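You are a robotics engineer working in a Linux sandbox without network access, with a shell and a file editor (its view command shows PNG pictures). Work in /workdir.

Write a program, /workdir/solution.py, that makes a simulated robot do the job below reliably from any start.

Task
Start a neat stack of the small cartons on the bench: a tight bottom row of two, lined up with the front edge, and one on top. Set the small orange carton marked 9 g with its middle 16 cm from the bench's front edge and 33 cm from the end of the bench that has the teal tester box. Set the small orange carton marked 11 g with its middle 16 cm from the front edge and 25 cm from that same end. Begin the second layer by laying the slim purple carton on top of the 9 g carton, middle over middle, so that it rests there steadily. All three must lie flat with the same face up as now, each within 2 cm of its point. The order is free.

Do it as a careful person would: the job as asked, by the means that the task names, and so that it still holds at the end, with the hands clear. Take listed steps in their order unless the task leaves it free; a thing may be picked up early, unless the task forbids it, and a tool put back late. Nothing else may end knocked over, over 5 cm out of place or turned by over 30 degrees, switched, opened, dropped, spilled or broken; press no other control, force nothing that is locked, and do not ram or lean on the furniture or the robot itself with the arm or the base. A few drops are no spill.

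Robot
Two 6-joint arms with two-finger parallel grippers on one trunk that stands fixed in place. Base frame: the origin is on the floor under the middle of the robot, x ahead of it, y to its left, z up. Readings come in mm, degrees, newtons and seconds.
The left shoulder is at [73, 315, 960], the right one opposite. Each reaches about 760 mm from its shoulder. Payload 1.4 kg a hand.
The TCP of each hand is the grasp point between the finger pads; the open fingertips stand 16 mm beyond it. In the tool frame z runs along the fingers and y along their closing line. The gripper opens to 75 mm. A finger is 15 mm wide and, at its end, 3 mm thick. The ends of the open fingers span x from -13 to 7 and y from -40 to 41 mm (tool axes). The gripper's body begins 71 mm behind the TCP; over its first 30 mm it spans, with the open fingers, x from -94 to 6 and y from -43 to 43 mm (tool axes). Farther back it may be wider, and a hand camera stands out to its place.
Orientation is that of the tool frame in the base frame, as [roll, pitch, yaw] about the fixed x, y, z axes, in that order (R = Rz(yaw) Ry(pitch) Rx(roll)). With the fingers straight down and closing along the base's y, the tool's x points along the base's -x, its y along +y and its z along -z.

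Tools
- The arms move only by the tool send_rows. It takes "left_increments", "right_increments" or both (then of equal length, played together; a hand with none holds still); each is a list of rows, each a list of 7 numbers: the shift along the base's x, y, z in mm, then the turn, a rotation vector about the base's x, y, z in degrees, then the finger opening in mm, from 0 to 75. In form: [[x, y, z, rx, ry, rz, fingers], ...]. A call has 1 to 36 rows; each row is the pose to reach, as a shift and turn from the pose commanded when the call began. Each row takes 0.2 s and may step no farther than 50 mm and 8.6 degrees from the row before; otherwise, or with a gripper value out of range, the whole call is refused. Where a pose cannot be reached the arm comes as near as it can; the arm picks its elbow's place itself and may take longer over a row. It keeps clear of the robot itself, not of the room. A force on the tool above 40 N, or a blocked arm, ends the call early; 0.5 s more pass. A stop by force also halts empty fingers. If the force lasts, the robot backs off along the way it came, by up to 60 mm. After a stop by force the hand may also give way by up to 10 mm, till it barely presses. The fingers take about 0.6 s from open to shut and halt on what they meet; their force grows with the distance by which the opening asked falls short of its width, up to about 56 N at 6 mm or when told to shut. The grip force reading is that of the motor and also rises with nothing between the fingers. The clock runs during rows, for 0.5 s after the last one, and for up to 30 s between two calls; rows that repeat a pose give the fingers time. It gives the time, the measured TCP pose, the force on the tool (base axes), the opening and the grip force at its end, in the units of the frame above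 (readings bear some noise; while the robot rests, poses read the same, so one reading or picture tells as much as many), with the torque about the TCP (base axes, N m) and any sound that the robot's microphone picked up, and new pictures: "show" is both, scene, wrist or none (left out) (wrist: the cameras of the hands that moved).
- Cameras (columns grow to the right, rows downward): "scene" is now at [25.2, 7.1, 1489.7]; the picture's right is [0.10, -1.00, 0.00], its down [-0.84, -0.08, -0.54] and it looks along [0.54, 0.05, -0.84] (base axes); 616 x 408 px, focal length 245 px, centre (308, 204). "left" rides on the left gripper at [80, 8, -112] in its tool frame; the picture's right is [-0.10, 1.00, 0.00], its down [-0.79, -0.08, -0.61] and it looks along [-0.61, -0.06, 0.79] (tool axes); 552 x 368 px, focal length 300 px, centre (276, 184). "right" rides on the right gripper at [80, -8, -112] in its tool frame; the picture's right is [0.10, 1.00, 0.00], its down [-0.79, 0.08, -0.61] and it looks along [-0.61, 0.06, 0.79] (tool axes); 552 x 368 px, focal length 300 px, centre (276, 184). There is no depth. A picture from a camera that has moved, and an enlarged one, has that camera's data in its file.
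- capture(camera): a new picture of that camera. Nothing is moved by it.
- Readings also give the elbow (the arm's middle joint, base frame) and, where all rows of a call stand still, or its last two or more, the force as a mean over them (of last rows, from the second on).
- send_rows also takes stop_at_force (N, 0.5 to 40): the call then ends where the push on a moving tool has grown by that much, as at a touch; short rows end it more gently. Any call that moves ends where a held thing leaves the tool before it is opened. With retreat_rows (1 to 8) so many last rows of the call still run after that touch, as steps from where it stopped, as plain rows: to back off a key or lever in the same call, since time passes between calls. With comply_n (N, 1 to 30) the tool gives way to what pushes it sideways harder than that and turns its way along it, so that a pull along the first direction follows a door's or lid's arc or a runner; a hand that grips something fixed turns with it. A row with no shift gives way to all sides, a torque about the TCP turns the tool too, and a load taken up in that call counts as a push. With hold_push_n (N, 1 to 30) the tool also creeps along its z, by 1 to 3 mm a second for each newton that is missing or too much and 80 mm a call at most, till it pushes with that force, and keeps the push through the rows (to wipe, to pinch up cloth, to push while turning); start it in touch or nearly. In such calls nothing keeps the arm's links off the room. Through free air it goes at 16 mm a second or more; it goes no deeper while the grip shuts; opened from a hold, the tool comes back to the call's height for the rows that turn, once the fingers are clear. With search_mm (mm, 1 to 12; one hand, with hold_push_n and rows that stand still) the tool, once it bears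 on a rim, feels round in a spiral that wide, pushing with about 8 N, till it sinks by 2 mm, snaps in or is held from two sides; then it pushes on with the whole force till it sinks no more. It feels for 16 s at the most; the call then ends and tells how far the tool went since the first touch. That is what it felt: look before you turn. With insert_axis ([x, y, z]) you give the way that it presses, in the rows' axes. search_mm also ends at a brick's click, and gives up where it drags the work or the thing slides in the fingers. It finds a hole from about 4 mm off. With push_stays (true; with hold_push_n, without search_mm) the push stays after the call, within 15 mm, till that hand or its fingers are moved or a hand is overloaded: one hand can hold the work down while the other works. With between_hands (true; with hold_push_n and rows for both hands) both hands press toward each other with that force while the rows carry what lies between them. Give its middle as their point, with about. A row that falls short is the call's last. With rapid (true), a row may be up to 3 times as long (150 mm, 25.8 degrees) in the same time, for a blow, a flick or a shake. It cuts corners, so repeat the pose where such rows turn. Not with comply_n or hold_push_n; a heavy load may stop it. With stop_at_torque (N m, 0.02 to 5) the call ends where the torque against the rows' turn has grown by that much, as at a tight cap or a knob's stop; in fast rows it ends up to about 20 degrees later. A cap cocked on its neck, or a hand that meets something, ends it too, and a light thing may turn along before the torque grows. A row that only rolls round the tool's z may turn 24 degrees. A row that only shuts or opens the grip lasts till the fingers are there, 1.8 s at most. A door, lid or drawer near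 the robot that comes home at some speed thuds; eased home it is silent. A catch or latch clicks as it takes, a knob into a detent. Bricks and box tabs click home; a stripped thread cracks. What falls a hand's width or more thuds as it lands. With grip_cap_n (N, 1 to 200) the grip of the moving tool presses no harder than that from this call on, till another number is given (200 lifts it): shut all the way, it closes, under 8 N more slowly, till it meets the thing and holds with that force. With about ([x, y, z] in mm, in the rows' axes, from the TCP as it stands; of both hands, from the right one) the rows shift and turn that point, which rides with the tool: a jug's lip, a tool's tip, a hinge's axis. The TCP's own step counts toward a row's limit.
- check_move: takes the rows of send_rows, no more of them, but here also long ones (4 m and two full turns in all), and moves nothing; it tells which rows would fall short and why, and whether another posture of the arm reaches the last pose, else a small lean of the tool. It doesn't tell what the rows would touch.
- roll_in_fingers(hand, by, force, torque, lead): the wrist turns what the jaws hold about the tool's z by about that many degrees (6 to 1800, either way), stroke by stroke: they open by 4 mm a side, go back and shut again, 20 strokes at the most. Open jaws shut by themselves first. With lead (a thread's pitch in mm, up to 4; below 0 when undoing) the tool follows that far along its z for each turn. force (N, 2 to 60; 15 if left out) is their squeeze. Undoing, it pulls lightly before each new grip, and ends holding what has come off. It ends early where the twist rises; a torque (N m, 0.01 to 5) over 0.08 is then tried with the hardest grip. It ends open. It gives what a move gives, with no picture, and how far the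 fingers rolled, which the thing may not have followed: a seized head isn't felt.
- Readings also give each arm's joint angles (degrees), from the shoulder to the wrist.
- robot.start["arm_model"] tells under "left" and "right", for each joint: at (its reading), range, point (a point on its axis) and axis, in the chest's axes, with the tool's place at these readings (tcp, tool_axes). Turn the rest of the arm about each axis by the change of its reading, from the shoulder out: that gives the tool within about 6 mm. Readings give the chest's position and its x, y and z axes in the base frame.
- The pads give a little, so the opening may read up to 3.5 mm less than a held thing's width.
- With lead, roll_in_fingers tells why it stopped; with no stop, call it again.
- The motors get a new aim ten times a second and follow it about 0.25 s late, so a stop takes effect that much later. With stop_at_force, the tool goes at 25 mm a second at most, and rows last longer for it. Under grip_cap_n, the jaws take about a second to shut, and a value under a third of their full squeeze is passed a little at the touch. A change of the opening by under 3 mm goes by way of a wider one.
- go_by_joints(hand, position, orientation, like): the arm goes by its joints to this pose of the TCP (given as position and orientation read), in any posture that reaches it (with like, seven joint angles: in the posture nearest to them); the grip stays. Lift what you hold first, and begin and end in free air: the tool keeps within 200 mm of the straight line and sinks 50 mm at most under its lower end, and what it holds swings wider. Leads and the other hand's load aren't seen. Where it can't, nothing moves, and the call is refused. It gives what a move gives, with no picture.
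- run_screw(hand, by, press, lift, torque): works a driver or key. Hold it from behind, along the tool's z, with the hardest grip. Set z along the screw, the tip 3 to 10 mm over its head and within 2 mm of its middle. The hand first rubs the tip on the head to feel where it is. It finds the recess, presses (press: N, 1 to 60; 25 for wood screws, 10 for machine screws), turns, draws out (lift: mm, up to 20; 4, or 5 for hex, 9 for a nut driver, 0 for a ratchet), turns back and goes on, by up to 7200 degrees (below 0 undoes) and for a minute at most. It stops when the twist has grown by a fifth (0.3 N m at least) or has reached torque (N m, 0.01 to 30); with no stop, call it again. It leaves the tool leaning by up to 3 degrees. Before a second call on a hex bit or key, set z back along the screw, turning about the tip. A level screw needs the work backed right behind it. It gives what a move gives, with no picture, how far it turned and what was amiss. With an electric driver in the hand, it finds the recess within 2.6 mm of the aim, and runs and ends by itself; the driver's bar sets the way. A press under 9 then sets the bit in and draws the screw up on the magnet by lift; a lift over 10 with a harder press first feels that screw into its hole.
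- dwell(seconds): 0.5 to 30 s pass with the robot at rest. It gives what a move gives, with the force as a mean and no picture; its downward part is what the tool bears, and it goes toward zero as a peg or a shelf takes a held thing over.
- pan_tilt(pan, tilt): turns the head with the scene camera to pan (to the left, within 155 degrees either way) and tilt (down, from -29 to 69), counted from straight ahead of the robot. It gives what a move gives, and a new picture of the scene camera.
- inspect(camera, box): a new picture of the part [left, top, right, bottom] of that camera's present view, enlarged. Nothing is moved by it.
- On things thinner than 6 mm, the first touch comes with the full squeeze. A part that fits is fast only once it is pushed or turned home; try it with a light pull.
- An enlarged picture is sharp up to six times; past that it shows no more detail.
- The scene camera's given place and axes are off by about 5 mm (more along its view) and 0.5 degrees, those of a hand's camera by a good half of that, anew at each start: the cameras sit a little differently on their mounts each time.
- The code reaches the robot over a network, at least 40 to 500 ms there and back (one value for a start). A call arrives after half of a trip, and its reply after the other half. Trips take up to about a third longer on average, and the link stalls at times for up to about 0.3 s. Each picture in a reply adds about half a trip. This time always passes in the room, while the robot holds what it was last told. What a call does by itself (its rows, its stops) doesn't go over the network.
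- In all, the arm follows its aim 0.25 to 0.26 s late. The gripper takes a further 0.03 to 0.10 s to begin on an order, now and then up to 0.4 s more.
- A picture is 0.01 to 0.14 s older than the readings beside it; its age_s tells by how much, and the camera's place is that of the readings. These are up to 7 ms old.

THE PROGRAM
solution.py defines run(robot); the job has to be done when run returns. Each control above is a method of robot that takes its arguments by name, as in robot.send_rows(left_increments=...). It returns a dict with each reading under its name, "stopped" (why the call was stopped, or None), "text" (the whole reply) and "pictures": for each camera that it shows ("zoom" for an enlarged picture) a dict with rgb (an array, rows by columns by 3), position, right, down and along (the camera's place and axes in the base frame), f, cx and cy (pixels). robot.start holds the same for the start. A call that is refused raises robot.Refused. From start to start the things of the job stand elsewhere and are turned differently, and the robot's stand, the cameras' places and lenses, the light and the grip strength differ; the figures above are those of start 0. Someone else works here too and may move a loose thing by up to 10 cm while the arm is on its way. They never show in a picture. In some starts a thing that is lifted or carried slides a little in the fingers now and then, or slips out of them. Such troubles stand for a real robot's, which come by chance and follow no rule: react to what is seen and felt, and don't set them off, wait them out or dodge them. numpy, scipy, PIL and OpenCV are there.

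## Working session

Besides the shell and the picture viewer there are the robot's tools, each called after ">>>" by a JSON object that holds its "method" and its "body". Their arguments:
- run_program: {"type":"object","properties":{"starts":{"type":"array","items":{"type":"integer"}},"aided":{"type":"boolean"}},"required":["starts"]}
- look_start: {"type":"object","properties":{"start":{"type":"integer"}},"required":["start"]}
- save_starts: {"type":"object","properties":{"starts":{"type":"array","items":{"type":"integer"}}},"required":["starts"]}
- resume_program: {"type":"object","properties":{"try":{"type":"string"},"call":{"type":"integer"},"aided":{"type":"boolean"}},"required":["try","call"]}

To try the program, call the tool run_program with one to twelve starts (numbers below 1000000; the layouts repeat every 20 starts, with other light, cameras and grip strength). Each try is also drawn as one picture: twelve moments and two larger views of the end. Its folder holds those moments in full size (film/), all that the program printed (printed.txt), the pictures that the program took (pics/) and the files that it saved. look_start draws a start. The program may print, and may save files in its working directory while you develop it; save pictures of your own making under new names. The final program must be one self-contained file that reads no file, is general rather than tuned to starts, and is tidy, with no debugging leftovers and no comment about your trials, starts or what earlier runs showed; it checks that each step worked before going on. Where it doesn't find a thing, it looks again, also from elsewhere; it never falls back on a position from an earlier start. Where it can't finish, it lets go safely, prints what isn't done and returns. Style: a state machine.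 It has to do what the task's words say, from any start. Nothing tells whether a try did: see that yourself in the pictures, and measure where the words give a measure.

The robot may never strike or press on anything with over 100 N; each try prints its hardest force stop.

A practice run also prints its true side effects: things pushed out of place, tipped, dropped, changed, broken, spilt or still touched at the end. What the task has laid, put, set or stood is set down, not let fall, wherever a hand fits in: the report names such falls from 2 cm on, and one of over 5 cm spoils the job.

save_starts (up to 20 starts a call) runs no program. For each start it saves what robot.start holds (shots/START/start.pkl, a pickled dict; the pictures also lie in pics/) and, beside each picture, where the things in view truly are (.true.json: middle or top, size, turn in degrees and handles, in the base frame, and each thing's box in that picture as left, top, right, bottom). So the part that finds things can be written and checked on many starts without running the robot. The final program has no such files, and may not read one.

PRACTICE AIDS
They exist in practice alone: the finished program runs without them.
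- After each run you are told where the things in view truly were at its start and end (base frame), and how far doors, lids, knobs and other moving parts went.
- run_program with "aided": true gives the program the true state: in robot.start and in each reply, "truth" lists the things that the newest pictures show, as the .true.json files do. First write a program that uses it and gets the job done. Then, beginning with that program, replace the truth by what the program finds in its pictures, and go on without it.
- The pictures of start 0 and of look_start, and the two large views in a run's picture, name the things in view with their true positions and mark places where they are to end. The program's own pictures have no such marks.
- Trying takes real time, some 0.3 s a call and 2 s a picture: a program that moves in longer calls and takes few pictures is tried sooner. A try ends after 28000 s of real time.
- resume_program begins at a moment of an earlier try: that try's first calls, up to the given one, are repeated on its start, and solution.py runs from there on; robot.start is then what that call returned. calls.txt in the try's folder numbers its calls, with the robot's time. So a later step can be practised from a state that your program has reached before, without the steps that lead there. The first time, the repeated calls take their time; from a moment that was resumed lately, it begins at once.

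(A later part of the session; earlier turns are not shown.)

View /tmp/m.png

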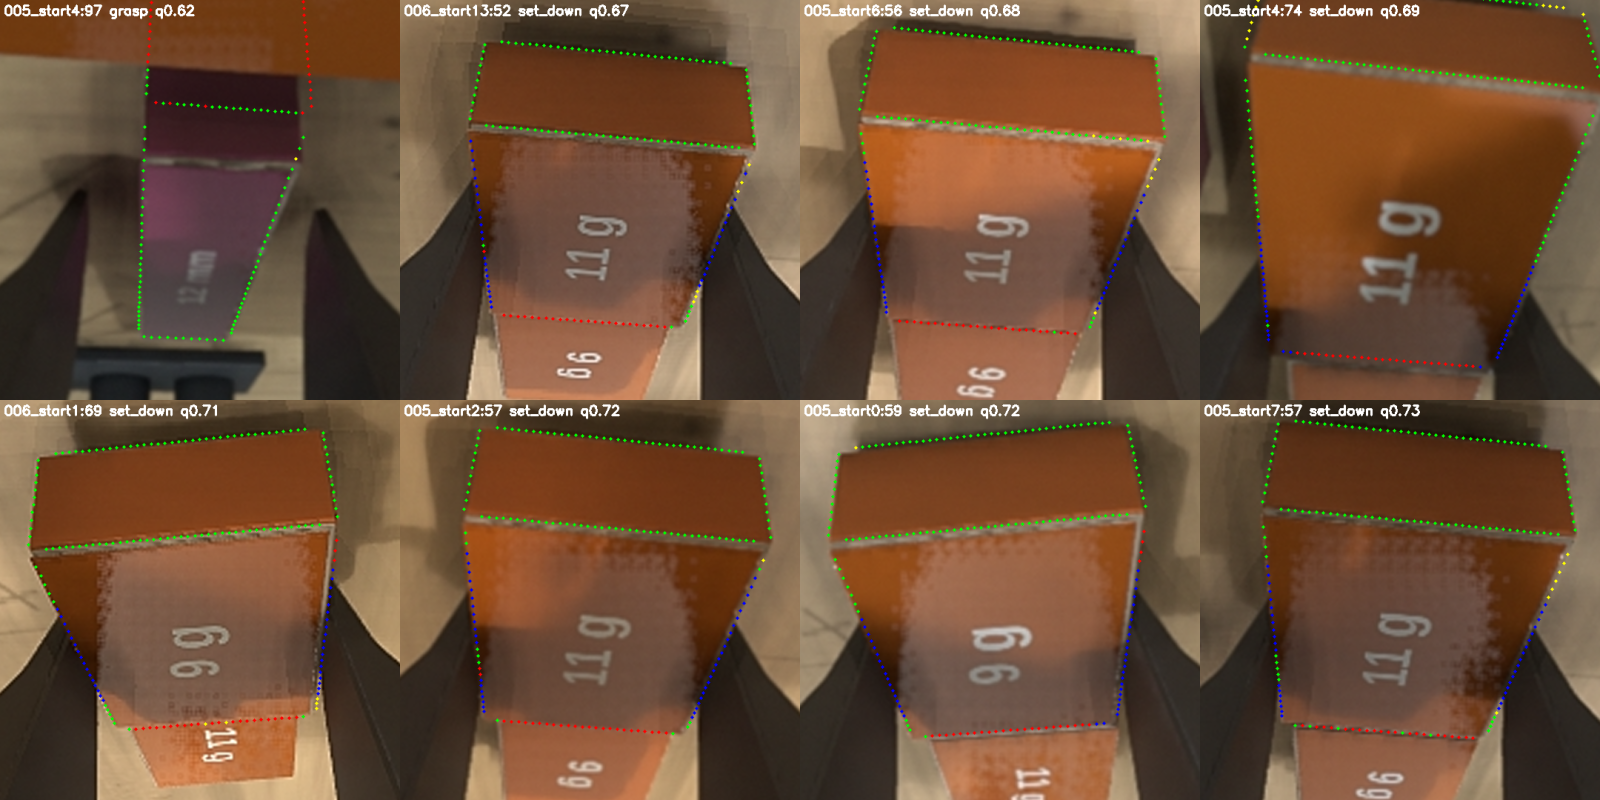

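```bash
cd /workdir/dev; ls; wc -l p*.py; cat p1_head.py; cat p2_vision.py
```

```text
build.sh
col.py
ed.py
explore1.py
explore2.py
hv.py
kin.py
lib.py
mont.py
p1_head.py
p2_vision.py
p3_hand.py
p4_plan.py
p5_survey.py
p6_job.py
pics.py
seq.py
t1.py
t10.py
t11.py
t12.py
t13.py
t14.py
t15.py
t16.py
t17.py
t18.py
t19.py
t2.py
t3.py
t4.py
t5.py
t6.py
t7.py
t8.py
t9.py
tr.py
vis0.py
wrap.py
  170 p1_head.py
  331 p2_vision.py
  225 p3_hand.py
  173 p4_plan.py
   87 p5_survey.py
  273 p6_job.py
    9 pics.py
 1268 total
"""Stack three small cartons on the bench: two in a tight row, the purple one on top.

The head camera surveys the bench and the cartons. The arm's readings are some millimetres and
degrees off, so the hand cameras guide each grasp (by the carton's edges) and each set-down (by
the wood grain, matched against the head camera's picture). Lengths are in mm, angles in degrees.
"""
import itertools
from collections import Counter, namedtuple
from dataclasses import dataclass, replace
from enum import Enum, auto

import cv2
import numpy as np
from scipy.optimize import lsq_linear
from scipy.spatial.transform import Rotation

BENCH_Z = 800.0
NINE, ELEVEN, PURPLE = "9 g carton", "11 g carton", "purple carton"
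SIZES = {"orange": np.array([70.0, 50.0, 22.0]), "purple": np.array([86.0, 23.0, 23.0])}
FROM_FRONT = 160.0
FROM_END = {NINE: 330.0, ELEVEN: 250.0}
UP = np.array([0.0, 0.0, 1.0])


# ---------------------------------------------------------------- geometry

def turn(vector):
    return Rotation.from_rotvec(vector, degrees=True).as_matrix()


def turn_vector(matrix):
    return Rotation.from_matrix(matrix).as_rotvec(degrees=True)


def wrap(angle, period=360.0):
    return (angle + period / 2) % period - period / 2


def unit(vector):
    return vector / np.linalg.norm(vector, axis=-1, keepdims=True)


class Pose:
    """A position p with axes R; a @ b chains two poses."""

    def __init__(self, p, R):
        self.p, self.R = np.array(p, float), np.array(R, float)

    @classmethod
    def level(cls, p, yaw):
        return cls(p, turn(UP * yaw))

    def __matmul__(self, other):
        return Pose(self.p + self.R @ other.p, self.R @ other.R)

    def inverse(self):
        return Pose(-self.p @ self.R, self.R.T)

    def place(self, points):
        return np.asarray(points, float) @ self.R.T + self.p

    def local(self, points):
        return (np.asarray(points, float) - self.p) @ self.R

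    def moved(self, shift, rotation=(0, 0, 0)):
        return Pose(self.p + shift, turn(rotation) @ self.R)

    def to(self, other):
        """The shift and the rotation vector that lead from this pose to the other."""
        return other.p - self.p, turn_vector(other.R @ self.R.T)

    def towards(self, other, share):
        shift, rotation = self.to(other)
        return self.moved(shift * share, rotation * share)

    @property
    def yaw(self):
        return np.degrees(np.arctan2(self.R[1, 0], self.R[0, 0]))

    @property
    def tilt(self):
        return np.degrees(np.arccos(np.clip(self.R[2, 2], -1, 1)))


def in_steps(poses, pace):
    """Straight lines from the first pose through the others, in steps of pace mm or pace / 5.5 degrees at most."""
    steps = []
    for start, end in zip(poses, poses[1:]):
        shift, rotation = start.to(end)
        count = int(max(np.linalg.norm(shift), 5.5 * np.linalg.norm(rotation)) / pace) + 1
        steps += [start.towards(end, (n + 1) / count) for n in range(count)]
    return steps


@dataclass
class Carton:
    """A carton whose x runs along its length and whose z is the face nearest to up."""
    colour: str
    pose: Pose
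    name: str = ""

    @property
    def size(self):
        return SIZES[self.colour]

    @property
    def lift(self):
        """How far its middle is above that of a carton lying on the bench."""
        return self.pose.p[2] - BENCH_Z - self.size[2] / 2

    def at(self, pose):
        return replace(self, pose=pose)

    def points(self, counts=(2, 2, 2)):
        ticks = [np.linspace(-0.5, 0.5, n) for n in counts]
        return self.pose.place(np.array(list(itertools.product(*ticks))) * self.size)

    def distance(self, points):
        """Signed distance of points from the carton's surface."""
        beyond = np.abs(self.pose.local(points)) - self.size / 2
        return np.linalg.norm(np.maximum(beyond, 0), axis=-1) + np.minimum(beyond.max(-1), 0)

    def covers(self, point):
        """Whether the point is straight over or under the carton."""
        return bool(np.all(np.abs(self.pose.local([*point[:2], self.pose.p[2]])[:2]) < self.size[:2] / 2))


class Grid:
    """A level raster; its rows run along the x of its frame and its columns along y."""

    def __init__(self, frame, xs, ys, step):
        self.step = step
        self.xs, self.ys = np.arange(*xs, step), np.arange(*ys, step)
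        self.frame = frame
        x, y = np.meshgrid(self.xs, self.ys, indexing="ij")
        self.points = frame.place(np.stack([x, y, np.zeros_like(x)], -1))

    @classmethod
    def around(cls, centre, z, radius, step):
        return cls(Pose.level([centre[0], centre[1], z], 0), (-radius, radius), (-radius, radius), step)

    def pixels(self, points):
        local = self.frame.local(points)
        return np.stack([local[..., 1] - self.ys[0], local[..., 0] - self.xs[0]], -1) / self.step


def blur(image, sigma):
    return cv2.GaussianBlur(image.astype(np.float32), (0, 0), sigma)


def square(side):
    return np.ones((side, side), np.uint8)


def sample(image, pixels, border=0.0):
    pixels = pixels.astype(np.float32)
    return cv2.remap(image.astype(np.float32, copy=False), pixels[..., 0], pixels[..., 1],
                     cv2.INTER_LINEAR, borderValue=border)


def paint_hull(mask, pixels, value=1):
    corners = np.round(np.clip(pixels, -2000, 2000) * 16).astype(np.int32)
    cv2.fillConvexPoly(mask, cv2.convexHull(corners), value, shift=4)


def peak_offset(before, at, after):
    """Where a peak lies between its two neighbouring samples, from -0.5 to 0.5."""
    return np.clip(0.5 * (before - after) / np.minimum(before - 2 * at + after, -1e-9), -0.5, 0.5)


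# ---------------------------------------------------------------- pictures

class View:
    """A picture with its camera. red, blue and light are logarithms, zero on the bench's wood."""

    def __init__(self, picture):
        axes = np.array([picture["right"], picture["down"], picture["along"]], float).T
        self.pose = Pose(picture["position"], Rotation.from_matrix(axes).as_matrix())
        self.f = picture["f"]
        self.centre = np.array([picture["cx"], picture["cy"]]) - 0.5
        log = np.log(np.asarray(picture["rgb"], np.float32) + 8)
        red, blue, light = log[..., 0] - log[..., 1], log[..., 2] - log[..., 1], log[..., 1]
        wood = (red > 0.04) & (red < 0.3) & (blue > -0.45) & (blue < -0.12) & (light > 4.4)
        if wood.mean() < 0.01:
            wood[:] = True
        self.red, self.blue, self.light = (a - np.median(a[wood]) for a in (red, blue, light))
        self.hidden = np.zeros(light.shape, np.uint8)
        self.gripper = np.zeros(light.shape, bool)

    def project(self, points):
        local = self.pose.local(points)
        return self.centre + self.f * local[..., :2] / np.maximum(local[..., 2:], 1.0)

    def on_plane(self, points, z):
        """Where the rays through these points meet the level z."""
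        rays = points - self.pose.p
        return self.pose.p + rays * (z - self.pose.p[2]) / np.minimum(rays[..., 2:], -1e-3)

    def top_view(self, image, grid, border=0.0):
        return sample(image, self.project(grid.points), border)

    def mask(self, colour):
        if colour == "purple":
            return (self.red > 0.13) & (self.blue > 0.2)
        if colour == "orange":
            return (self.red > 0.15) & (self.blue < 0.03)
        return (np.abs(self.red) < 0.09) & (np.abs(self.blue) < 0.13) & (self.light > -0.9)

    def paint(self, colour):
        """How much each pixel looks like a carton of this colour, or like its white print: 0 on wood, about 1 on it."""
        coloured = np.minimum(self.blue + 0.3 * self.red, 3 * self.red) if colour == "purple" else self.red
        white = np.where(self.gripper, 0, np.minimum(self.blue, 0.25))
        return np.log1p(np.maximum(blur(np.maximum(coloured, white), 0.4), 0) / 0.15)


# ---------------------------------------------------------------- the bench

def find_edge(view, image, start, heading, span, along, swings, least, percentile):
    """Walk from start in the given heading to the first straight edge where the image drops.

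    Returns a level pose on the edge whose x points across it, away from start, or None.
    """
    def drops(swing):
        grid = Grid(Pose.level(start, heading + swing), (0, span), along, 2.0)
        profile = np.percentile(view.top_view(image, grid), percentile, axis=1)
        return grid, np.r_[0, 0, profile[:-4] - profile[4:], 0, 0]

    def first(drop):
        strong = np.flatnonzero(drop[:-8] > least)
        return strong[0] + int(np.argmax(drop[strong[0]:strong[0] + 4])) if len(strong) else None

    grid, drop = max(map(drops, swings), key=lambda found: found[1].max())
    row = first(drop)
    if row is None:
        return None
    edge = Pose(grid.frame.place([grid.xs[row], 0, 0]), grid.frame.R)
    for reach in (7.0, 5.0):
        grid = Grid(edge, (-reach - 2, reach + 2.1), along, 0.5)
        strip = cv2.blur(view.top_view(image, grid), (21, 1))[:, ::20]
        drop = strip[:-8] - strip[8:]
        across, lengthwise = grid.xs[4 + drop.argmax(0)], grid.ys[::20]
        weights = clear = (drop.max(0) > least / 2).astype(float)
        if clear.mean() < 0.4:
            return None
        for _ in range(6):
            slope, offset = np.polyfit(lengthwise, across, 1, w=weights)
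            weights = clear / (1 + (across - slope * lengthwise - offset) ** 2)
        edge = edge @ Pose.level([offset, 0, 0], -np.degrees(np.arctan(slope)))
    return edge


class Bench:
    """The bench's front edge and its end at the tester box, as the head camera sees them."""

    def __init__(self, front, end):
        self.front, self.end = front, end
        self.row_yaw = front.yaw + 90

    @classmethod
    def find(cls, view):
        front = find_edge(view, view.light, [520, 100, BENCH_Z], 180, 420, (-260, 260),
                          np.arange(-15, 15.1, 1.0), 0.2, 60)
        if front is None:
            return None
        woodiness = -np.minimum(np.hypot(view.red, view.blue), 0.25)
        for side in (90, -90):
            end = find_edge(view, woodiness, front.place([-200, 0, 0]), front.yaw + side, 900,
                            (-170, 170), np.arange(-3, 3.1, 1.0), 0.06, 90)
            if end is not None and cls(front, end).has_tester(view):
                return cls(front, end)
        return None

    def has_tester(self, view):
        grid = Grid(Pose(self.point(0, 0), self.front.R), (-800, 0), (-350, 350), 4.0)
        teal = (view.red < -0.25) & (view.blue > 0.1) & (view.blue < 0.45)
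        area = (view.top_view(teal, grid) * (self.margin(grid.points) > 0)).sum() * grid.step ** 2
        return area > 500

    def point(self, from_front, from_end):
        normals = np.array([self.front.R[:2, 0], self.end.R[:2, 0]])
        offsets = [normals[0] @ self.front.p[:2] - from_front, normals[1] @ self.end.p[:2] - from_end]
        return np.r_[np.linalg.solve(normals, offsets), BENCH_Z]

    def measure(self, points):
        """Distances from the front edge and from the end."""
        return -self.front.local(points)[..., 0], -self.end.local(points)[..., 0]

    def margin(self, points):
        return np.minimum(*self.measure(points))


class Clutter:
    """The other things on the bench, as footprints with a cautious height."""

    def __init__(self, view, bench, cartons):
        self.grid = Grid(Pose.level([0, 0, BENCH_Z], 0), (150, 1000), (-600, 800), 3.0)
        known = np.zeros_like(view.hidden)
        for carton in cartons:
            paint_hull(known, view.project(carton.points()))
        strange = (view.light < -1.0) | (np.hypot(view.red, view.blue) > 0.33)
        strange &= cv2.dilate(known, square(7)) == 0
        things = (view.top_view(strange, self.grid) > 0.5) & (bench.margin(self.grid.points) > 8)
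        things = cv2.morphologyEx(things.astype(np.uint8), cv2.MORPH_OPEN, square(2))
        yellow = view.top_view((view.blue < -0.6) & (view.red < 0.05), self.grid) > 0.5
        cloth = cv2.dilate(yellow.astype(np.uint8), square(19))
        self.layers = [(height, cv2.distanceTransform(1 - mask, cv2.DIST_L2, 5) * self.grid.step)
                       for height, mask in ((14.0, things & cloth), (60.0, things & (1 - cloth)))]

    def distance(self, points):
        pixels = self.grid.pixels(points).reshape(1, -1, 2)
        nearest = np.full(points.shape[:-1], np.inf)
        for height, field in self.layers:
            beside = sample(field, pixels, 500.0).reshape(nearest.shape)
            nearest = np.minimum(nearest, np.hypot(beside, np.maximum(points[..., 2] - BENCH_Z - height, 0)))
        return nearest


# ---------------------------------------------------------------- cartons in pictures

ROUNDING = np.array([0.4, 0.3, 0.3])  # a carton's visible edges lie this far inside its nominal ones


def match_outline(view, mask, carton, radius, swings):
    """Slide and turn the carton's outline over a mask; gives the score (1 at best) and the carton."""
    top = carton.pose.p[2] + carton.size[2] / 2
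    grid = Grid.around(carton.pose.p, top, radius + 70, 2.0)
    seen = view.top_view(mask, grid)
    allowed = np.linalg.norm(grid.points - grid.frame.p, axis=-1) <= radius
    best = (-np.inf, carton)
    for swing in swings:
        turned = carton.at(carton.pose.moved(0, UP * swing))
        outline = np.clip((view.on_plane(turned.points(), top) - grid.frame.p)[:, 1::-1] / grid.step, -60, 60)
        half = int(np.abs(outline).max()) + 4
        inside = np.zeros((2 * half + 1, 2 * half + 1), np.uint8)
        paint_hull(inside, outline + half)
        rim = cv2.dilate(inside, square(5)) - inside
        kernel = (inside / inside.sum() - 0.5 * rim / rim.sum()).astype(np.float32)
        scores = np.where(allowed, cv2.filter2D(seen, -1, kernel, borderType=cv2.BORDER_CONSTANT), -1)
        spot = np.unravel_index(scores.argmax(), scores.shape)
        if scores[spot] > best[0]:
            best = (scores[spot], turned.at(turned.pose.moved(grid.points[spot] - grid.frame.p)))
    return best


def edge_samples(view, carton):
    """Points on the carton's visible edges (its own frame), their outward normals in the picture,
    and whether each lies between two visible faces."""
    half, eye = carton.size / 2 - ROUNDING, carton.pose.local(view.pose.p)
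    points, normals, creases = [], [], []
    for i, j, k in ((2, 0, 1), (2, 1, 0), (0, 1, 2)):
        for si, sj in itertools.product((1, -1), repeat=2):
            sees_i, sees_j = si * eye[i] > half[i], sj * eye[j] > half[j]
            crease = sees_i and sees_j
            if not (sees_i or sees_j) or (crease and (i, si) != (2, 1)):
                continue
            ends, inner = np.zeros((2, 3)), np.zeros(3)
            ends[:, i], ends[:, j], ends[:, k] = si * half[i], sj * half[j], (-0.88 * half[k], 0.88 * half[k])
            inner[i] = si * half[i] * crease
            first, last, inner = view.project(carton.pose.place([*ends, inner]))
            line = np.linspace(*ends, int(np.clip(np.linalg.norm(last - first) / 3, 2, 60)))
            normal = unit((last - first)[::-1] * [1, -1] + 1e-9)
            points.append(line)
            normals.append(np.tile(normal * np.sign(normal @ (first - inner)), (len(line), 1)))
            creases.append(np.full(len(line), crease))
    return np.concatenate(points), np.concatenate(normals), np.concatenate(creases)


def fit_edges(view, carton, prior, spread, reaches=(6, 4, 2.5, 1.5, 1.5)):
    """Fit the carton's pose to its edges, held near the prior pose by spread (3 shifts, 3 turns; its own axes).

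    Returns the share of the unhidden outline that was found, and the fitted carton.
    """
    scale = view.f / np.linalg.norm(view.pose.p - carton.pose.p)
    paint = blur(cv2.morphologyEx(view.paint(carton.colour), cv2.MORPH_CLOSE, square(2 * int(scale) + 1)), 0.5)
    light = blur(view.light, 0.5)
    axes = np.kron(np.eye(2), prior.R)
    stiffness = axes @ np.diag(1 / np.array(spread, float) ** 2) @ axes.T
    pose, share = carton.pose, 0.0
    for reach in reaches:
        points, normals, crease = edge_samples(view, carton.at(pose))
        window = max(2.5, reach * scale)
        offsets = np.arange(-round(window) - 1, round(window) + 1.1, 0.5)
        pixels = view.project(pose.place(points))
        lines = pixels[:, None] + offsets[:, None] * normals[:, None]
        paler, darker = (profile[:, :-4] - profile[:, 4:] for profile in (sample(paint, lines), sample(light, lines)))
        drop, offsets = np.where(crease[:, None], 2 * darker, paler + 0.5 * np.tanh(2 * np.abs(darker))), offsets[2:-2]
        column = np.argmax(drop * (1 - 0.4 * (offsets / window) ** 2), axis=1)
        inner = np.clip(column, 1, len(offsets) - 2)
        before, at, after = (drop[np.arange(len(drop)), inner + n] for n in (-1, 0, 1))
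        found = pixels + (offsets[inner] + 0.5 * peak_offset(before, at, after))[:, None] * normals
        open_view = sample(view.hidden, found[None], 1.0)[0] < 0.01
        usable = open_view & (column == inner) & (at > np.where(crease, 0.15, 0.3))
        for softness in (window / 3, window / 4, window / 8, window / 8):
            world = pose.place(points)
            pixels = view.project(world)
            misses = ((found - pixels) * normals).sum(1)
            nudges = [*np.eye(3), *(np.radians(np.cross(axis, world - pose.p)) for axis in np.eye(3))]
            slopes = np.stack([((view.project(world + 0.1 * nudge) - pixels) * normals).sum(1) / 0.1
                               for nudge in nudges], 1)
            weights = usable * np.where(crease, 0.4, 1.0) / (1 + (misses / max(0.5, softness)) ** 2)
            step = np.linalg.solve(slopes.T @ (slopes * weights[:, None]) + stiffness,
                                   slopes.T @ (weights * misses) - stiffness @ np.r_[prior.to(pose)])
            pose = pose.moved(step[:3], step[3:])
        hits = usable & (np.abs(misses) < max(1.2, scale))
        share = hits[~crease].sum() / max(open_view[~crease].sum(), 20)
    return share, carton.at(pose)


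def label_extent(view, carton):
    """Length and width of the white print in the middle of the carton's upper face."""
    half = np.minimum(carton.size[:2] / 2 - 3.5, (20, 11))
    face = Pose(carton.pose.place(UP * carton.size[2] / 2), carton.pose.R)
    grid = Grid(face, (-half[0], half[0]), (-half[1], half[1]), 0.25)
    red = view.top_view(view.red, grid)
    white = cv2.morphologyEx((red < 0.45 * np.median(red)).astype(np.uint8), cv2.MORPH_OPEN, square(2))
    rows, columns = np.nonzero(white)
    if len(rows) < 200:
        return 0.0, 0.0
    return tuple(float(np.ptp(np.percentile(a, (0.5, 99.5)))) * grid.step for a in (rows, columns))


# ---------------------------------------------------------------- the hand's true place

class GrainMap:
    """The wood grain round a point as the head camera sees it, to locate a hand camera against."""

    def __init__(self, view, centre):
        self.grid = Grid.around(centre, BENCH_Z, 200, 1.0)
        self.fine, self.valid = self.grain(view, 1.0)
        self.coarse, _ = self.grain(view, 1.8)

    def grain(self, view, sigma):
        """The view's bare wood from above, with its shading taken out, and where it is seen."""
        wood = cv2.morphologyEx(view.mask("wood").astype(np.uint8), cv2.MORPH_CLOSE, square(3))
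        wood = cv2.erode(wood & (1 - view.hidden), square(7))
        rays = unit(self.grid.points - view.pose.p)
        valid = (view.top_view(wood, self.grid) > 0.99) & (rays[..., 2] < -0.33)
        light = view.top_view(blur(view.light, 0.7), self.grid)

        def mean(image, width):
            return blur(image * valid, width) / (blur(valid, width) + 1e-4)

        detail = mean(light, sigma) - mean(light, 3.5 * sigma)
        return (valid * detail / np.sqrt(mean(detail ** 2, 7) + 0.003 ** 2)).astype(np.float32), valid

    @staticmethod
    def flow(points, camera, pivot):
        """How points on the bench shift for each of three shifts and three turns of the camera."""
        nudges = [np.broadcast_to(axis, points.shape) for axis in np.eye(3)]
        nudges += [np.radians(np.cross(axis, points - pivot)) for axis in np.eye(3)]
        rays = points - camera
        return np.stack([(n - rays * n[:, 2:] / rays[:, 2:])[:, :2] for n in nudges], -1)

    def first_guess(self, view, pivot, stiffness):
        """The camera's correction on which most patches of grain agree, or None."""
        half, reach = 15, 36
        image, valid = self.grain(view, 1.0)
        padded = np.pad(self.fine, reach)
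        points, scores = [], []
        for i, j in itertools.product(range(half, len(image) - half, 16), repeat=2):
            window = np.s_[i - half:i + half + 1, j - half:j + half + 1]
            if valid[window].mean() < 0.7:
                continue
            area = padded[i - half:i + half + 2 * reach + 1, j - half:j + half + 2 * reach + 1]
            patches = (cv2.warpAffine(image[window], cv2.getRotationMatrix2D((half, half), swing, 1),
                                      (2 * half + 1, 2 * half + 1)) for swing in (-4, 0, 4))
            scores.append(np.max([cv2.matchTemplate(area, p, cv2.TM_CCORR) for p in patches], 0) / valid[window].size)
            points.append(self.grid.points[i, j])
        if len(points) < 8:
            return None
        scores = np.array(scores)
        flow = self.flow(np.array(points), view.pose.p, pivot)
        peaks = np.stack(np.unravel_index(scores.reshape(len(scores), -1).argmax(1), scores.shape[1:]), 1) - reach
        picks = np.random.default_rng(0).integers(len(points), size=(3000, 3))
        slopes, shifts = flow[picks].reshape(-1, 6, 6), peaks[picks].reshape(-1, 6, 1)
        flipped = slopes.transpose(0, 2, 1)
        guesses = np.linalg.solve(flipped @ slopes + np.diag(stiffness), flipped @ shifts)[..., 0]
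        cells = np.clip(np.round(np.einsum("pij,gj->gpi", flow, guesses)).astype(int) + reach, 0, 2 * reach)
        return guesses[scores[np.arange(len(points)), cells[..., 0], cells[..., 1]].sum(1).argmax()]

    def locate(self, view, tool):
        """Correct the view's camera, which rides on the tool; gives the match (1 at best) and the tool."""
        stiffness = 1 / np.array([10, 10, 8, 3, 3, 3], float) ** 2
        mount = tool.inverse() @ view.pose
        step = self.first_guess(view, tool.p, stiffness)
        if step is None:
            return 0.0, tool
        for sigma, reference in [(1.8, self.coarse)] * 4 + [(1.0, self.fine)] * 4:
            tool = tool.moved(step[:3], step[3:])
            view.pose = tool @ mount
            image, valid = self.grain(view, sigma)
            both = cv2.erode((valid & self.valid).astype(np.uint8), square(3)) > 0
            if both.sum() < 4000:
                return 0.0, tool
            gradient = np.stack(np.gradient((reference + image) / 2), -1)[both]
            slopes = np.einsum("pi,pij->pj", gradient, self.flow(self.grid.points[both], view.pose.p, tool.p))
            weighted = slopes / (0.15 + blur((image - reference) ** 2, 5)[both, None])
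            step = np.linalg.solve(weighted.T @ slopes + np.diag(stiffness), weighted.T @ (image - reference)[both])
        return float(np.corrcoef(image[both], reference[both])[0, 1]), tool
```

```bash
cd /workdir/dev; cat p3_hand.py; cat p4_plan.py
```

```text
# ---------------------------------------------------------------- the hands

# Cross-sections of a finger, from its tip back: z, least x and thickness (tool frame).
FINGER = np.array([[16, 0, 3], [-5, -20, 7], [-20, -35, 11], [-60, -75, 36]], float)
FINGERTIP = np.array([7.0, 0.0, 16.0])
FULLY_OPEN = 75.0
GRIP_FORCE = 25.0
GUARD_FORCE = 20.0


def finger_points(opening, side, levels):
    z = np.asarray(levels, float)
    least_x, thickness = (np.interp(-z, -FINGER[:, 0], FINGER[:, n]) for n in (1, 2))
    return np.concatenate([np.stack([7 + across * (least_x - 7), side * (opening / 2 + out * thickness), z], 1)
                           for across in (0, 0.5, 1) for out in (0, 1)])


def hide_gripper(view, tool, opening):
    """Mark the fingers and the gripper's body as hidden in a hand camera's view."""
    for side in (1, -1):
        for levels in zip(FINGER[:-1, 0], FINGER[1:, 0]):
            paint_hull(view.hidden, view.project(tool.place(finger_points(opening, side, levels))))
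    body = list(itertools.product((-90, 7), (-75, 75), (-62, -100)))
    paint_hull(view.hidden, view.project(tool.place(body)))
    near = cv2.dilate(view.hidden, square(17)) > 0
    dark = cv2.dilate(((view.light < -0.45) & (view.red < 0.12)).astype(np.uint8), square(5)) > 0
    view.gripper = near
    view.hidden = ((near & dark) | (cv2.erode(view.hidden, square(11)) > 0)).astype(np.uint8)


def pointing_down(yaw, lean):
    """Tool axes with the fingers down, leant forward by lean and then turned by yaw."""
    return turn(UP * yaw) @ turn([0, -lean, 0]) @ np.diag([-1.0, 1.0, -1.0])


class Reach:
    """The arm's joint limits in closed form, from the robot's own arm model."""

    def __init__(self, model, chest):
        base, shoulder, _, elbow, pitch, _, roll = chest.place(model["point"])
        tool = chest @ Pose(model["tcp"], np.array(model["tool_axes"]).T)
        wrist = roll + tool.R[:, 2] * ((chest.place(model["point"][5]) - roll) @ tool.R[:, 2])
        self.base = np.r_[base[:2], shoulder[2]]
        self.shoulder_out = np.linalg.norm(shoulder - self.base)
        self.upper, self.fore, self.last = (np.linalg.norm(a - b) for a, b in
                                            ((elbow, shoulder), (pitch, elbow), (wrist, pitch)))
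        self.wrist = tool.local(wrist)
        self.zeros = np.array(model["at"])[[1, 3, 4]] - self.solve(tool)[1]
        self.limits = np.array(model["range"])[[1, 3, 4]]
        self.roll_limit = min(np.abs(model["range"][6]))

    def solve(self, tool):
        """Unused stretch, the three pitch joints (but for their zeros) and the size of the roll."""
        wrist = tool.place(self.wrist) - self.base
        radial = unit(wrist * [1, 1, 0])
        last = np.arctan2(tool.R[2, 2], tool.R[:, 2] @ radial)
        out = wrist @ radial - self.shoulder_out - self.last * np.cos(last)
        up = wrist[2] - self.last * np.sin(last)
        span, slope = np.hypot(out, up), np.arctan2(up, out)
        upper, fore = (slope + sign * np.arccos(np.clip((a * a + span * span - b * b) / (2 * a * span), -1, 1))
                       for sign, a, b in ((1, self.upper, self.fore), (-1, self.fore, self.upper)))
        roll = np.arccos(np.clip(tool.R[:, 0] @ (np.sin(last) * radial - np.cos(last) * UP), -1, 1))
        return self.upper + self.fore - span, np.degrees([-upper, upper - fore, fore - last]), np.degrees(roll)

    def margin(self, tool):
        """Roughly how many millimetres the pose lies inside the arm's reach."""
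        stretch, pitches, roll = self.solve(tool)
        pitches = pitches + self.zeros
        spare = min(*(pitches - self.limits[:, 0]), *(self.limits[:, 1] - pitches), self.roll_limit - roll)
        return min(stretch, 3 * spare)


class Joints:
    """The arm's six joints. Friction makes each trail its command; the commands lead by as much."""

    MOVING = [0, 1, 3, 4, 5, 6]
    LAG_BAND = np.array([[-0.2, -0.95, -0.65, -0.4, -0.35, -0.25], [0.2, 0.6, 0.3, 0.3, 0.35, 0.25]])
    LAG_GROWTH = np.array([1.0, 6.0, 2.7, 1.5, 2.0, 3.0])  # degrees of lag for a degree of travel, within the band

    def __init__(self, model, chest):
        self.at, self.limits, points, axes = (np.array(model[key])[self.MOVING] for key in ("at", "range", "point", "axis"))
        self.points, self.axes = chest.place(points), unit(axes @ chest.R.T)
        self.tool = chest @ Pose(model["tcp"], np.array(model["tool_axes"]).T)

    def chain(self, angles):
        """The tool's pose, and how it shifts and turns for a degree of each joint."""
        frame, lines = Pose(np.zeros(3), np.eye(3)), []
        for point, axis, angle in zip(self.points, self.axes, angles - self.at):
            lines.append((frame.place(point), frame.R @ axis))
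            rotation = turn(axis * angle)
            frame = frame @ Pose(point - rotation @ point, rotation)
        tool = frame @ self.tool
        return tool, np.array([np.r_[np.radians(np.cross(axis, tool.p - point)), axis] for point, axis in lines]).T

    def solve(self, pose, angles, spare):
        """Joint angles near the given ones, spare degrees off their stops, that come nearest to the pose."""
        for _ in range(6):
            tool, slopes = self.chain(angles)
            miss = np.r_[tool.to(pose)]
            damping = np.sqrt(0.001 + 0.1 * np.linalg.norm(miss)) * np.eye(6)
            least, most = (self.limits + [spare, -spare]).T - angles
            angles = angles + lsq_linear(np.r_[slopes, damping], np.r_[miss, np.zeros(6)], (least, most), "bvls").x
        return angles

    def commands(self, readings, tool, aim, path):
        """The poses to command so that the tool, now trailing the aim, follows the path."""
        angles = self.solve(tool, np.array(readings)[self.MOVING], 0.0)
        lag = self.solve(aim, angles, 0.0) - angles
        low, high = self.LAG_BAND
        low, high = np.clip(lag, low - 0.5, low), np.clip(lag, high, high + 0.5)
        for pose in path:
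            before, angles = angles, self.solve(pose, angles, 2.0)
            lag = np.clip(lag + self.LAG_GROWTH * (angles - before), low, high)
            yield self.chain(angles + lag)[0]


class Link:
    """Calls to the robot; keeps the newest readings."""

    def __init__(self, robot):
        self.robot = robot
        self.readings = dict(robot.start)
        self.head_rise = 0.0  # how much higher the head camera is than it reads

    def call(self, control, **arguments):
        reply = getattr(self.robot, control)(**arguments)
        self.readings.update(reply)
        return reply

    def head_view(self, control, **arguments):
        view = View(*self.call(control, **arguments)["pictures"].values())
        view.pose = view.pose.moved(self.head_rise * UP)
        return view

    def enlarge(self, scene, centre, times):
        """A new, enlarged picture from the head camera round a point."""
        size = np.array(scene.light.shape[::-1])
        extent = np.round(size / times)
        corner = np.clip(np.round(scene.project(centre) - extent / 2), 0, size - extent)
        return self.head_view("inspect", camera="scene", box=[int(n) for n in (*corner, *(corner + extent))])


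class Hand:
    """One arm. Its poses are true ones: the readings plus the error that was last seen."""

    def __init__(self, link, name):
        self.link, self.name = link, name
        self.side = 1 if name == "left" else -1
        chest = Pose(link.readings["chest position"], np.array(link.readings["chest axes"]).T)
        model = link.readings["arm_model"][name]
        self.reach, self.joints = Reach(model, chest), Joints(model, chest)
        self.error = np.zeros(3), np.zeros(3)
        self.aim = self.read()  # the pose last commanded, which the soft joints trail
        self.opening = FULLY_OPEN
        camera = self.read().inverse() @ View(link.robot.start["pictures"][name]).pose
        housing = camera.place(list(itertools.product((-11, 0, 11), (-11, 0, 11), (0, -23))))
        stalk = np.linspace(camera.place([0, 0, -12]), [0, 0, camera.p[2] - 7], 8) + [0, 0, 6]
        body = list(itertools.product((-94, -44, 6), (-60, -20, 20, 60), (-71,)))
        self.bulk = np.concatenate([housing, stalk, body])

    def read(self):
        angles = self.link.readings[self.name + "_orientation"]
        return Pose(self.link.readings[self.name + "_position"],
                    Rotation.from_euler("xyz", angles, degrees=True).as_matrix())

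    @property
    def width(self):
        return self.link.readings[self.name + "_gripper_width"]

    @property
    def pose(self):
        return self.read().moved(*self.error)

    def believe(self, pose):
        self.error = self.read().to(pose)

    def as_read(self, pose):
        return pose.moved(-self.error[0], -self.error[1])

    def margin(self, pose):
        return self.reach.margin(self.as_read(pose))

    def send(self, commands, **options):
        rows = [[float(n) for n in np.r_[(*self.aim.to(pose), self.opening)]] for pose in (*commands, commands[-1])]
        stopped = self.link.call("send_rows", **{self.name + "_increments": rows}, **options)["stopped"]
        self.aim = self.read() if stopped else commands[-1]
        return stopped

    def move(self, *goals, pace=35.0, **options):
        """Go straight from goal to goal, pace mm a row; gives why it stopped early, or None."""
        path = in_steps([self.read(), *map(self.as_read, goals)], pace)
        commands = self.joints.commands(self.link.readings[self.name + "_joint angles"], self.read(), self.aim, path)
        commands = in_steps([self.aim, *commands], 46.0)
        for first in range(0, len(commands), 35):
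            stopped = self.send(commands[first:first + 35], **options)
            if stopped:
                return stopped
        return None

    def settle(self, goal, within, **options):
        """Move slowly until the tool is within so many mm of the goal."""
        for _ in range(2):
            shift, rotation = self.pose.to(goal)
            if np.linalg.norm(shift) < within and np.linalg.norm(rotation) < 0.6 * within:
                break
            stopped = self.move(goal, pace=12.0, **options)
            if stopped:
                return stopped
        return None

    def set_fingers(self, opening):
        self.opening = opening
        self.send([self.aim], grip_cap_n=GRIP_FORCE)

    def holds(self, carton):
        return self.opening == 0 and -6 < self.width - carton.size[1] < 4

    def look(self):
        """A picture from the hand's camera, placed by what is believed of the hand."""
        view = View(self.link.call("capture", camera=self.name)["pictures"][self.name])
        view.pose = self.pose @ self.read().inverse() @ view.pose
        hide_gripper(view, self.pose, self.width)
        return view


# ---------------------------------------------------------------- planning

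TIP_HEIGHT = 5.5  # fingertips above the bottom of the carton that they hold
CARRY_HEIGHTS = (25.0, 38.0, 62.0)  # a carried carton's bottom above the bench; the lowest that is clear is used

# grip is the tool's pose in the carton's frame; lifted and arrival are the carton's poses while carried.
Plan = namedtuple("Plan", "cost hand carton grip opening lifted arrival goal")


def grip_pose(carton, flip, lean, shift):
    axes = pointing_down(flip, lean)
    return Pose([shift, 0, TIP_HEIGHT - carton.size[2] / 2] - axes @ FINGERTIP, axes)


def hover_pose(tool):
    return tool.moved(15 * UP - 45 * tool.R[:, 2])


def penalty(spare, least, comfortable):
    """Zero with a comfortable amount to spare, 4 with the least, and endless below that."""
    return np.inf if spare < least else 4 * (max(0.0, comfortable - spare) / (comfortable - least)) ** 2


class Room:
    """What a hand and its carton have to keep clear of."""

    def __init__(self, cartons, clutter):
        self.cartons, self.clutter = cartons, clutter

    def clearance(self, points):
        return min(near.distance(points).min() for near in (*self.cartons, self.clutter))

    def hand_cost(self, hand, tool, opening):
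        fingers = np.concatenate([finger_points(opening, side, (16, 9, 2, -5, -12, -20, -33, -46, -60))
                                  for side in (1, -1)])
        bulk = tool.place(hand.bulk)
        return (penalty(self.clearance(tool.place(fingers)), 1.5, 12)
                + penalty(min(self.clearance(bulk), bulk[:, 2].min() - BENCH_Z), 8, 28))


def stand_off(carton, room):
    """A shift away from a close neighbour, kept until the hand has seen where it truly is."""
    for other in room.cartons:
        if abs(other.lift - carton.lift) < 10 and other.distance(carton.points((5, 5, 2))).min() < 25:
            return 16 * unit((carton.pose.p - other.pose.p) * [1, 1, 0])
    return np.zeros(3)


def carry_route(carton, goal, room):
    """The lowest clear way to carry a carton: its cost and the carton's poses at both ends."""
    arrival = goal.moved(stand_off(carton.at(goal), room))
    for extra, height in enumerate(CARRY_HEIGHTS):
        z = BENCH_Z + height + carton.size[2] / 2
        if z < max(carton.pose.p[2], goal.p[2]) + 12:
            continue
        ends = [Pose([*pose.p[:2], z], pose.R) for pose in (carton.pose, arrival)]
        swept = [carton.at(ends[0].towards(ends[1], share)).points((7, 4, 2)) for share in np.linspace(0, 1, 20)]
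        if room.clearance(np.concatenate(swept)) > 12:
            return 0.5 * extra ** 3, *ends
    return np.inf, None, None


def plan_move(hands, carton, goal, room):
    """The best hand and grip to bring the carton to the goal (either way round), or None."""
    if min([other.distance(carton.at(goal).points((12, 8, 3)) + UP * 4).min() for other in room.cartons] + [9]) < 2:
        return None
    length, width = carton.size[:2]
    shifts = np.array([0, -0.4, 0.4, -0.7, 0.7, -1, 1]) * (length / 2 - 16)
    openings = [min(width + gap, FULLY_OPEN) for gap in (26, 18, 12)]
    best = Plan(np.inf, *[None] * 7)
    for end in (goal, goal.moved(0, UP * 180)):
        swing = abs(wrap(end.yaw - carton.pose.yaw))
        route_cost, lifted, arrival = carry_route(carton, end, room)
        if lifted is None or swing > 150:
            continue
        route = [lifted.towards(arrival, share) for share in np.linspace(0, 1, 5)]
        for lean, shift, flip, hand in itertools.product((20, 25, 15, 30, 35, 8, 40, 0, 45, 50), shifts, (0, 180), hands):
            cost = route_cost + ((lean - 20) / 18) ** 2 + (shift / 20) ** 2 + swing / 180
            if cost >= best.cost:
                continue
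            grip = grip_pose(carton, flip, lean, shift)
            pick, put = carton.pose @ grip, end @ grip
            if min(hand.margin(pick), hand.margin(put)) < 6:
                continue
            carried = [pose @ grip for pose in route]
            cost += penalty(min(hand.margin(tool) for tool in (pick, put, hover_pose(pick), *carried)), 6, 35)
            if cost >= best.cost:
                continue
            cost += room.hand_cost(hand, put, width + 12) + max(room.hand_cost(hand, tool, width) for tool in carried)
            extra, opening = min((room.hand_cost(hand, pick, opening) + penalty((opening - width) / 2, 1.5, 12), -opening)
                                 for opening in openings)
            if cost + extra < best.cost:
                best = Plan(cost + extra, hand, carton, grip, -opening, lifted, arrival, end)
    return best if best.hand else None


class Layout:
    """The bench with its cartons by name, and where each of them belongs."""

    def __init__(self, bench, cartons, clutter):
        self.bench, self.cartons, self.clutter = bench, cartons, clutter

    def after(self, name, pose):
        return Layout(self.bench, {**self.cartons, name: self.cartons[name].at(pose)}, self.clutter)

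    def others(self, name):
        return [carton for key, carton in self.cartons.items() if key != name]

    def room(self, name):
        return Room(self.others(name), self.clutter)

    def goal(self, name):
        if name == PURPLE:
            base = self.cartons[NINE]
            foot = base.pose.p + UP * base.size[2] / 2
        else:
            foot = self.bench.point(FROM_FRONT, FROM_END[name])
        return Pose.level(foot + UP * self.cartons[name].size[2] / 2, self.bench.row_yaw)

    def in_place(self, name, within, swing):
        pose, goal = self.cartons[name].pose, self.goal(name)
        return (np.linalg.norm((pose.p - goal.p)[:2]) < within and abs(pose.p[2] - goal.p[2]) < 8
                and abs(wrap(pose.yaw - goal.yaw, 180)) < swing and pose.tilt < 5)

    def is_covered(self, name):
        carton = self.cartons[name]
        return any(other.lift > carton.lift + 4 and carton.distance(other.points((12, 8, 2))).min() < 4
                   for other in self.others(name))

    def plan(self, hands, name, goal=None):
        if self.is_covered(name):
            return None
        return plan_move(hands, self.cartons[name], goal or self.goal(name), self.room(name))

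    def free_spots(self, name):
        """Level poses on bare bench and off the row's place, the nearest first."""
        carton = self.cartons[name]
        row = [self.cartons[key].at(self.goal(key)) for key in (NINE, ELEVEN)]
        room = Room(self.others(name) + row, self.clutter)
        spots = [Pose.level(self.bench.point(from_front, from_end) + UP * carton.size[2] / 2, self.bench.row_yaw + 90)
                 for from_front in (80, 160, 240) for from_end in range(90, 640, 60)]
        spots = [spot for spot in spots if room.clearance(carton.at(spot).points((5, 4, 2))) > 30]
        return sorted(spots, key=lambda spot: np.linalg.norm(spot.p - carton.pose.p))

    def plan_aside(self, hands, name, next_plan):
        """Set a carton down on a free spot such that next_plan finds a move from there on."""
        for spot in self.free_spots(name)[:12]:
            first = self.plan(hands, name, spot)
            if first and next_plan(self.after(name, spot)):
                return first
        return None

    def next_move(self, hands, wanted):
        """The next move toward having the wanted cartons in place: the row first, then the top."""
        row = [name for name in wanted if name != PURPLE]

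        def direct(layout):
            plans = [layout.plan(hands, name) for name in row or wanted]
            return min(filter(None, plans), key=lambda plan: plan.cost, default=None)

        def on_top(layout):
            for name in row:
                layout = layout.after(name, layout.goal(name))
            return layout.plan(hands, PURPLE)

        plan = direct(self)
        if plan and row and self.cartons[PURPLE].lift < 4 and not on_top(self):
            return self.plan_aside(hands, PURPLE, on_top) or plan
        for name in sorted(self.cartons, key=lambda name: (name != PURPLE, name not in wanted)):
            plan = plan or self.plan_aside(hands, name, direct)
        return plan
```

```bash
cd /workdir/dev; cat p5_survey.py
```

```text
# ---------------------------------------------------------------- the survey

LABEL_LENGTHS = {NINE: (17.0, 22.0), ELEVEN: (22.5, 28.0), PURPLE: (23.0, 31.0)}
COLOURS = {NINE: "orange", ELEVEN: "orange", PURPLE: "purple"}
LYING = (30, 30, 8, 0.01, 0.01, 20)  # spread for a carton that is known to lie flat


def outline_mask(view, colour):
    """Pixels that may belong to a carton of this colour; the purple one may lie over an orange one."""
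    return view.mask(colour) + 0.8 * view.mask("purple") * (colour == "orange")


def sight_cartons(view, bench, colour):
    """Rough poses of what may be cartons of this colour in the whole view, the likeliest first."""
    size = SIZES[colour]
    grid = Grid(Pose.level([0, 0, BENCH_Z + size[2]], 0), (150, 900), (-600, 800), 2.0)
    on_bench = bench.margin(grid.points) > -10
    unexplained, outline, sighted = view.mask(colour).astype(np.uint8), outline_mask(view, colour), []
    for _ in range(2):
        blobs = ((view.top_view(unexplained, grid) > 0.5) & on_bench).astype(np.uint8)
        count, labels = cv2.connectedComponents(cv2.dilate(blobs, square(9)))
        for label in range(1, count):
            points = grid.points[(labels == label) & (blobs > 0)]
            if 400 < len(points) * grid.step ** 2 < 20000:
                middle = Carton(colour, Pose.level(points.mean(0) - UP * size[2] / 2, 0))
                sighted.append(match_outline(view, outline, middle, 55, range(-90, 90, 6)))
        for (_, carton), mask in itertools.product(sighted, (unexplained, outline)):
            paint_hull(mask, view.project(carton.points()), 0)
    return [carton for score, carton in sorted(sighted, key=lambda found: -found[0]) if score > 0.3]


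def examine(view, rough, known):
    """The exact pose of a sighted carton in an enlarged view and, going by its size there, how far it
    is above that pose; None if it is no carton."""
    if rough.colour == "orange":
        view.hidden = cv2.dilate(view.mask("purple").astype(np.uint8), square(7))
    _, start = match_outline(view, outline_mask(view, rough.colour), rough, 14, range(-12, 13, 3))
    share, seen = fit_edges(view, start, start.pose, LYING)
    for lift in (0.0, SIZES["orange"][2]):
        carton = seen.at(Pose(view.on_plane(seen.pose.p, rough.pose.p[2] + lift), seen.pose.R))
        free = all(other.distance(carton.points((12, 8, 3))).min() > -4 for other in known)
        if share > 0.55 and free and (lift == 0 or any(other.covers(carton.pose.p) for other in known)):
            return carton, seen.pose.p[2] - carton.pose.p[2]
    return None


def read_label(view, carton):
    """The name that the print on the carton's upper face gives, or an empty one."""
    length, _ = label_extent(view, carton)
    return next((name for name, (least, most) in LABEL_LENGTHS.items()
                 if COLOURS[name] == carton.colour and least < length < most), "")


def find_cartons(link, scene, bench):
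    """The cartons that the head camera shows, by name, and how far the bench seems to be above its level."""
    found, rises = [], []
    for colour, expected in Counter(COLOURS.values()).items():
        for rough in sight_cartons(scene, bench, colour)[:expected + 2]:
            if sum(carton.colour == colour for carton in found) < expected:
                view = link.enlarge(scene, rough.pose.p, 6)
                carton, rise = examine(view, rough, found) or (None, 0.0)
                if carton:
                    found.append(replace(carton, name=read_label(view, carton)))
                    rises += [rise] * (colour == "orange")
    for carton in found:
        if any(other.lift > carton.lift + 4 and carton.covers(other.pose.p) for other in found):
            carton.name = ""
    cartons = {carton.name: carton for carton in found if carton.name}
    for carton in found:
        unused = [name for name in COLOURS if COLOURS[name] == carton.colour and name not in cartons]
        if not carton.name and len(unused) == 1:
            cartons[unused[0]] = replace(carton, name=unused[0])
    return cartons, np.mean(rises or [0.0])


def shows_stranger(view, layout, cartons, centre):
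    """Whether a hand's view shows a carton near the centre where none is expected."""
    coloured = ((view.mask("orange") | view.mask("purple")) & (view.hidden == 0)).astype(np.uint8)
    for carton in cartons:
        grown = carton.pose.place(carton.pose.local(carton.points()) * (1 + 14 / carton.size))
        paint_hull(coloured, view.project(grown), 0)
    grid = Grid.around(centre, BENCH_Z + 11, 80, 2.0)
    strange = view.top_view(cv2.morphologyEx(coloured, cv2.MORPH_OPEN, square(5)), grid) > 0.5
    strange &= (layout.bench.margin(grid.points) > 15) & (layout.clutter.distance(grid.points) > 30)
    return strange.sum() * grid.step ** 2 > 250
```

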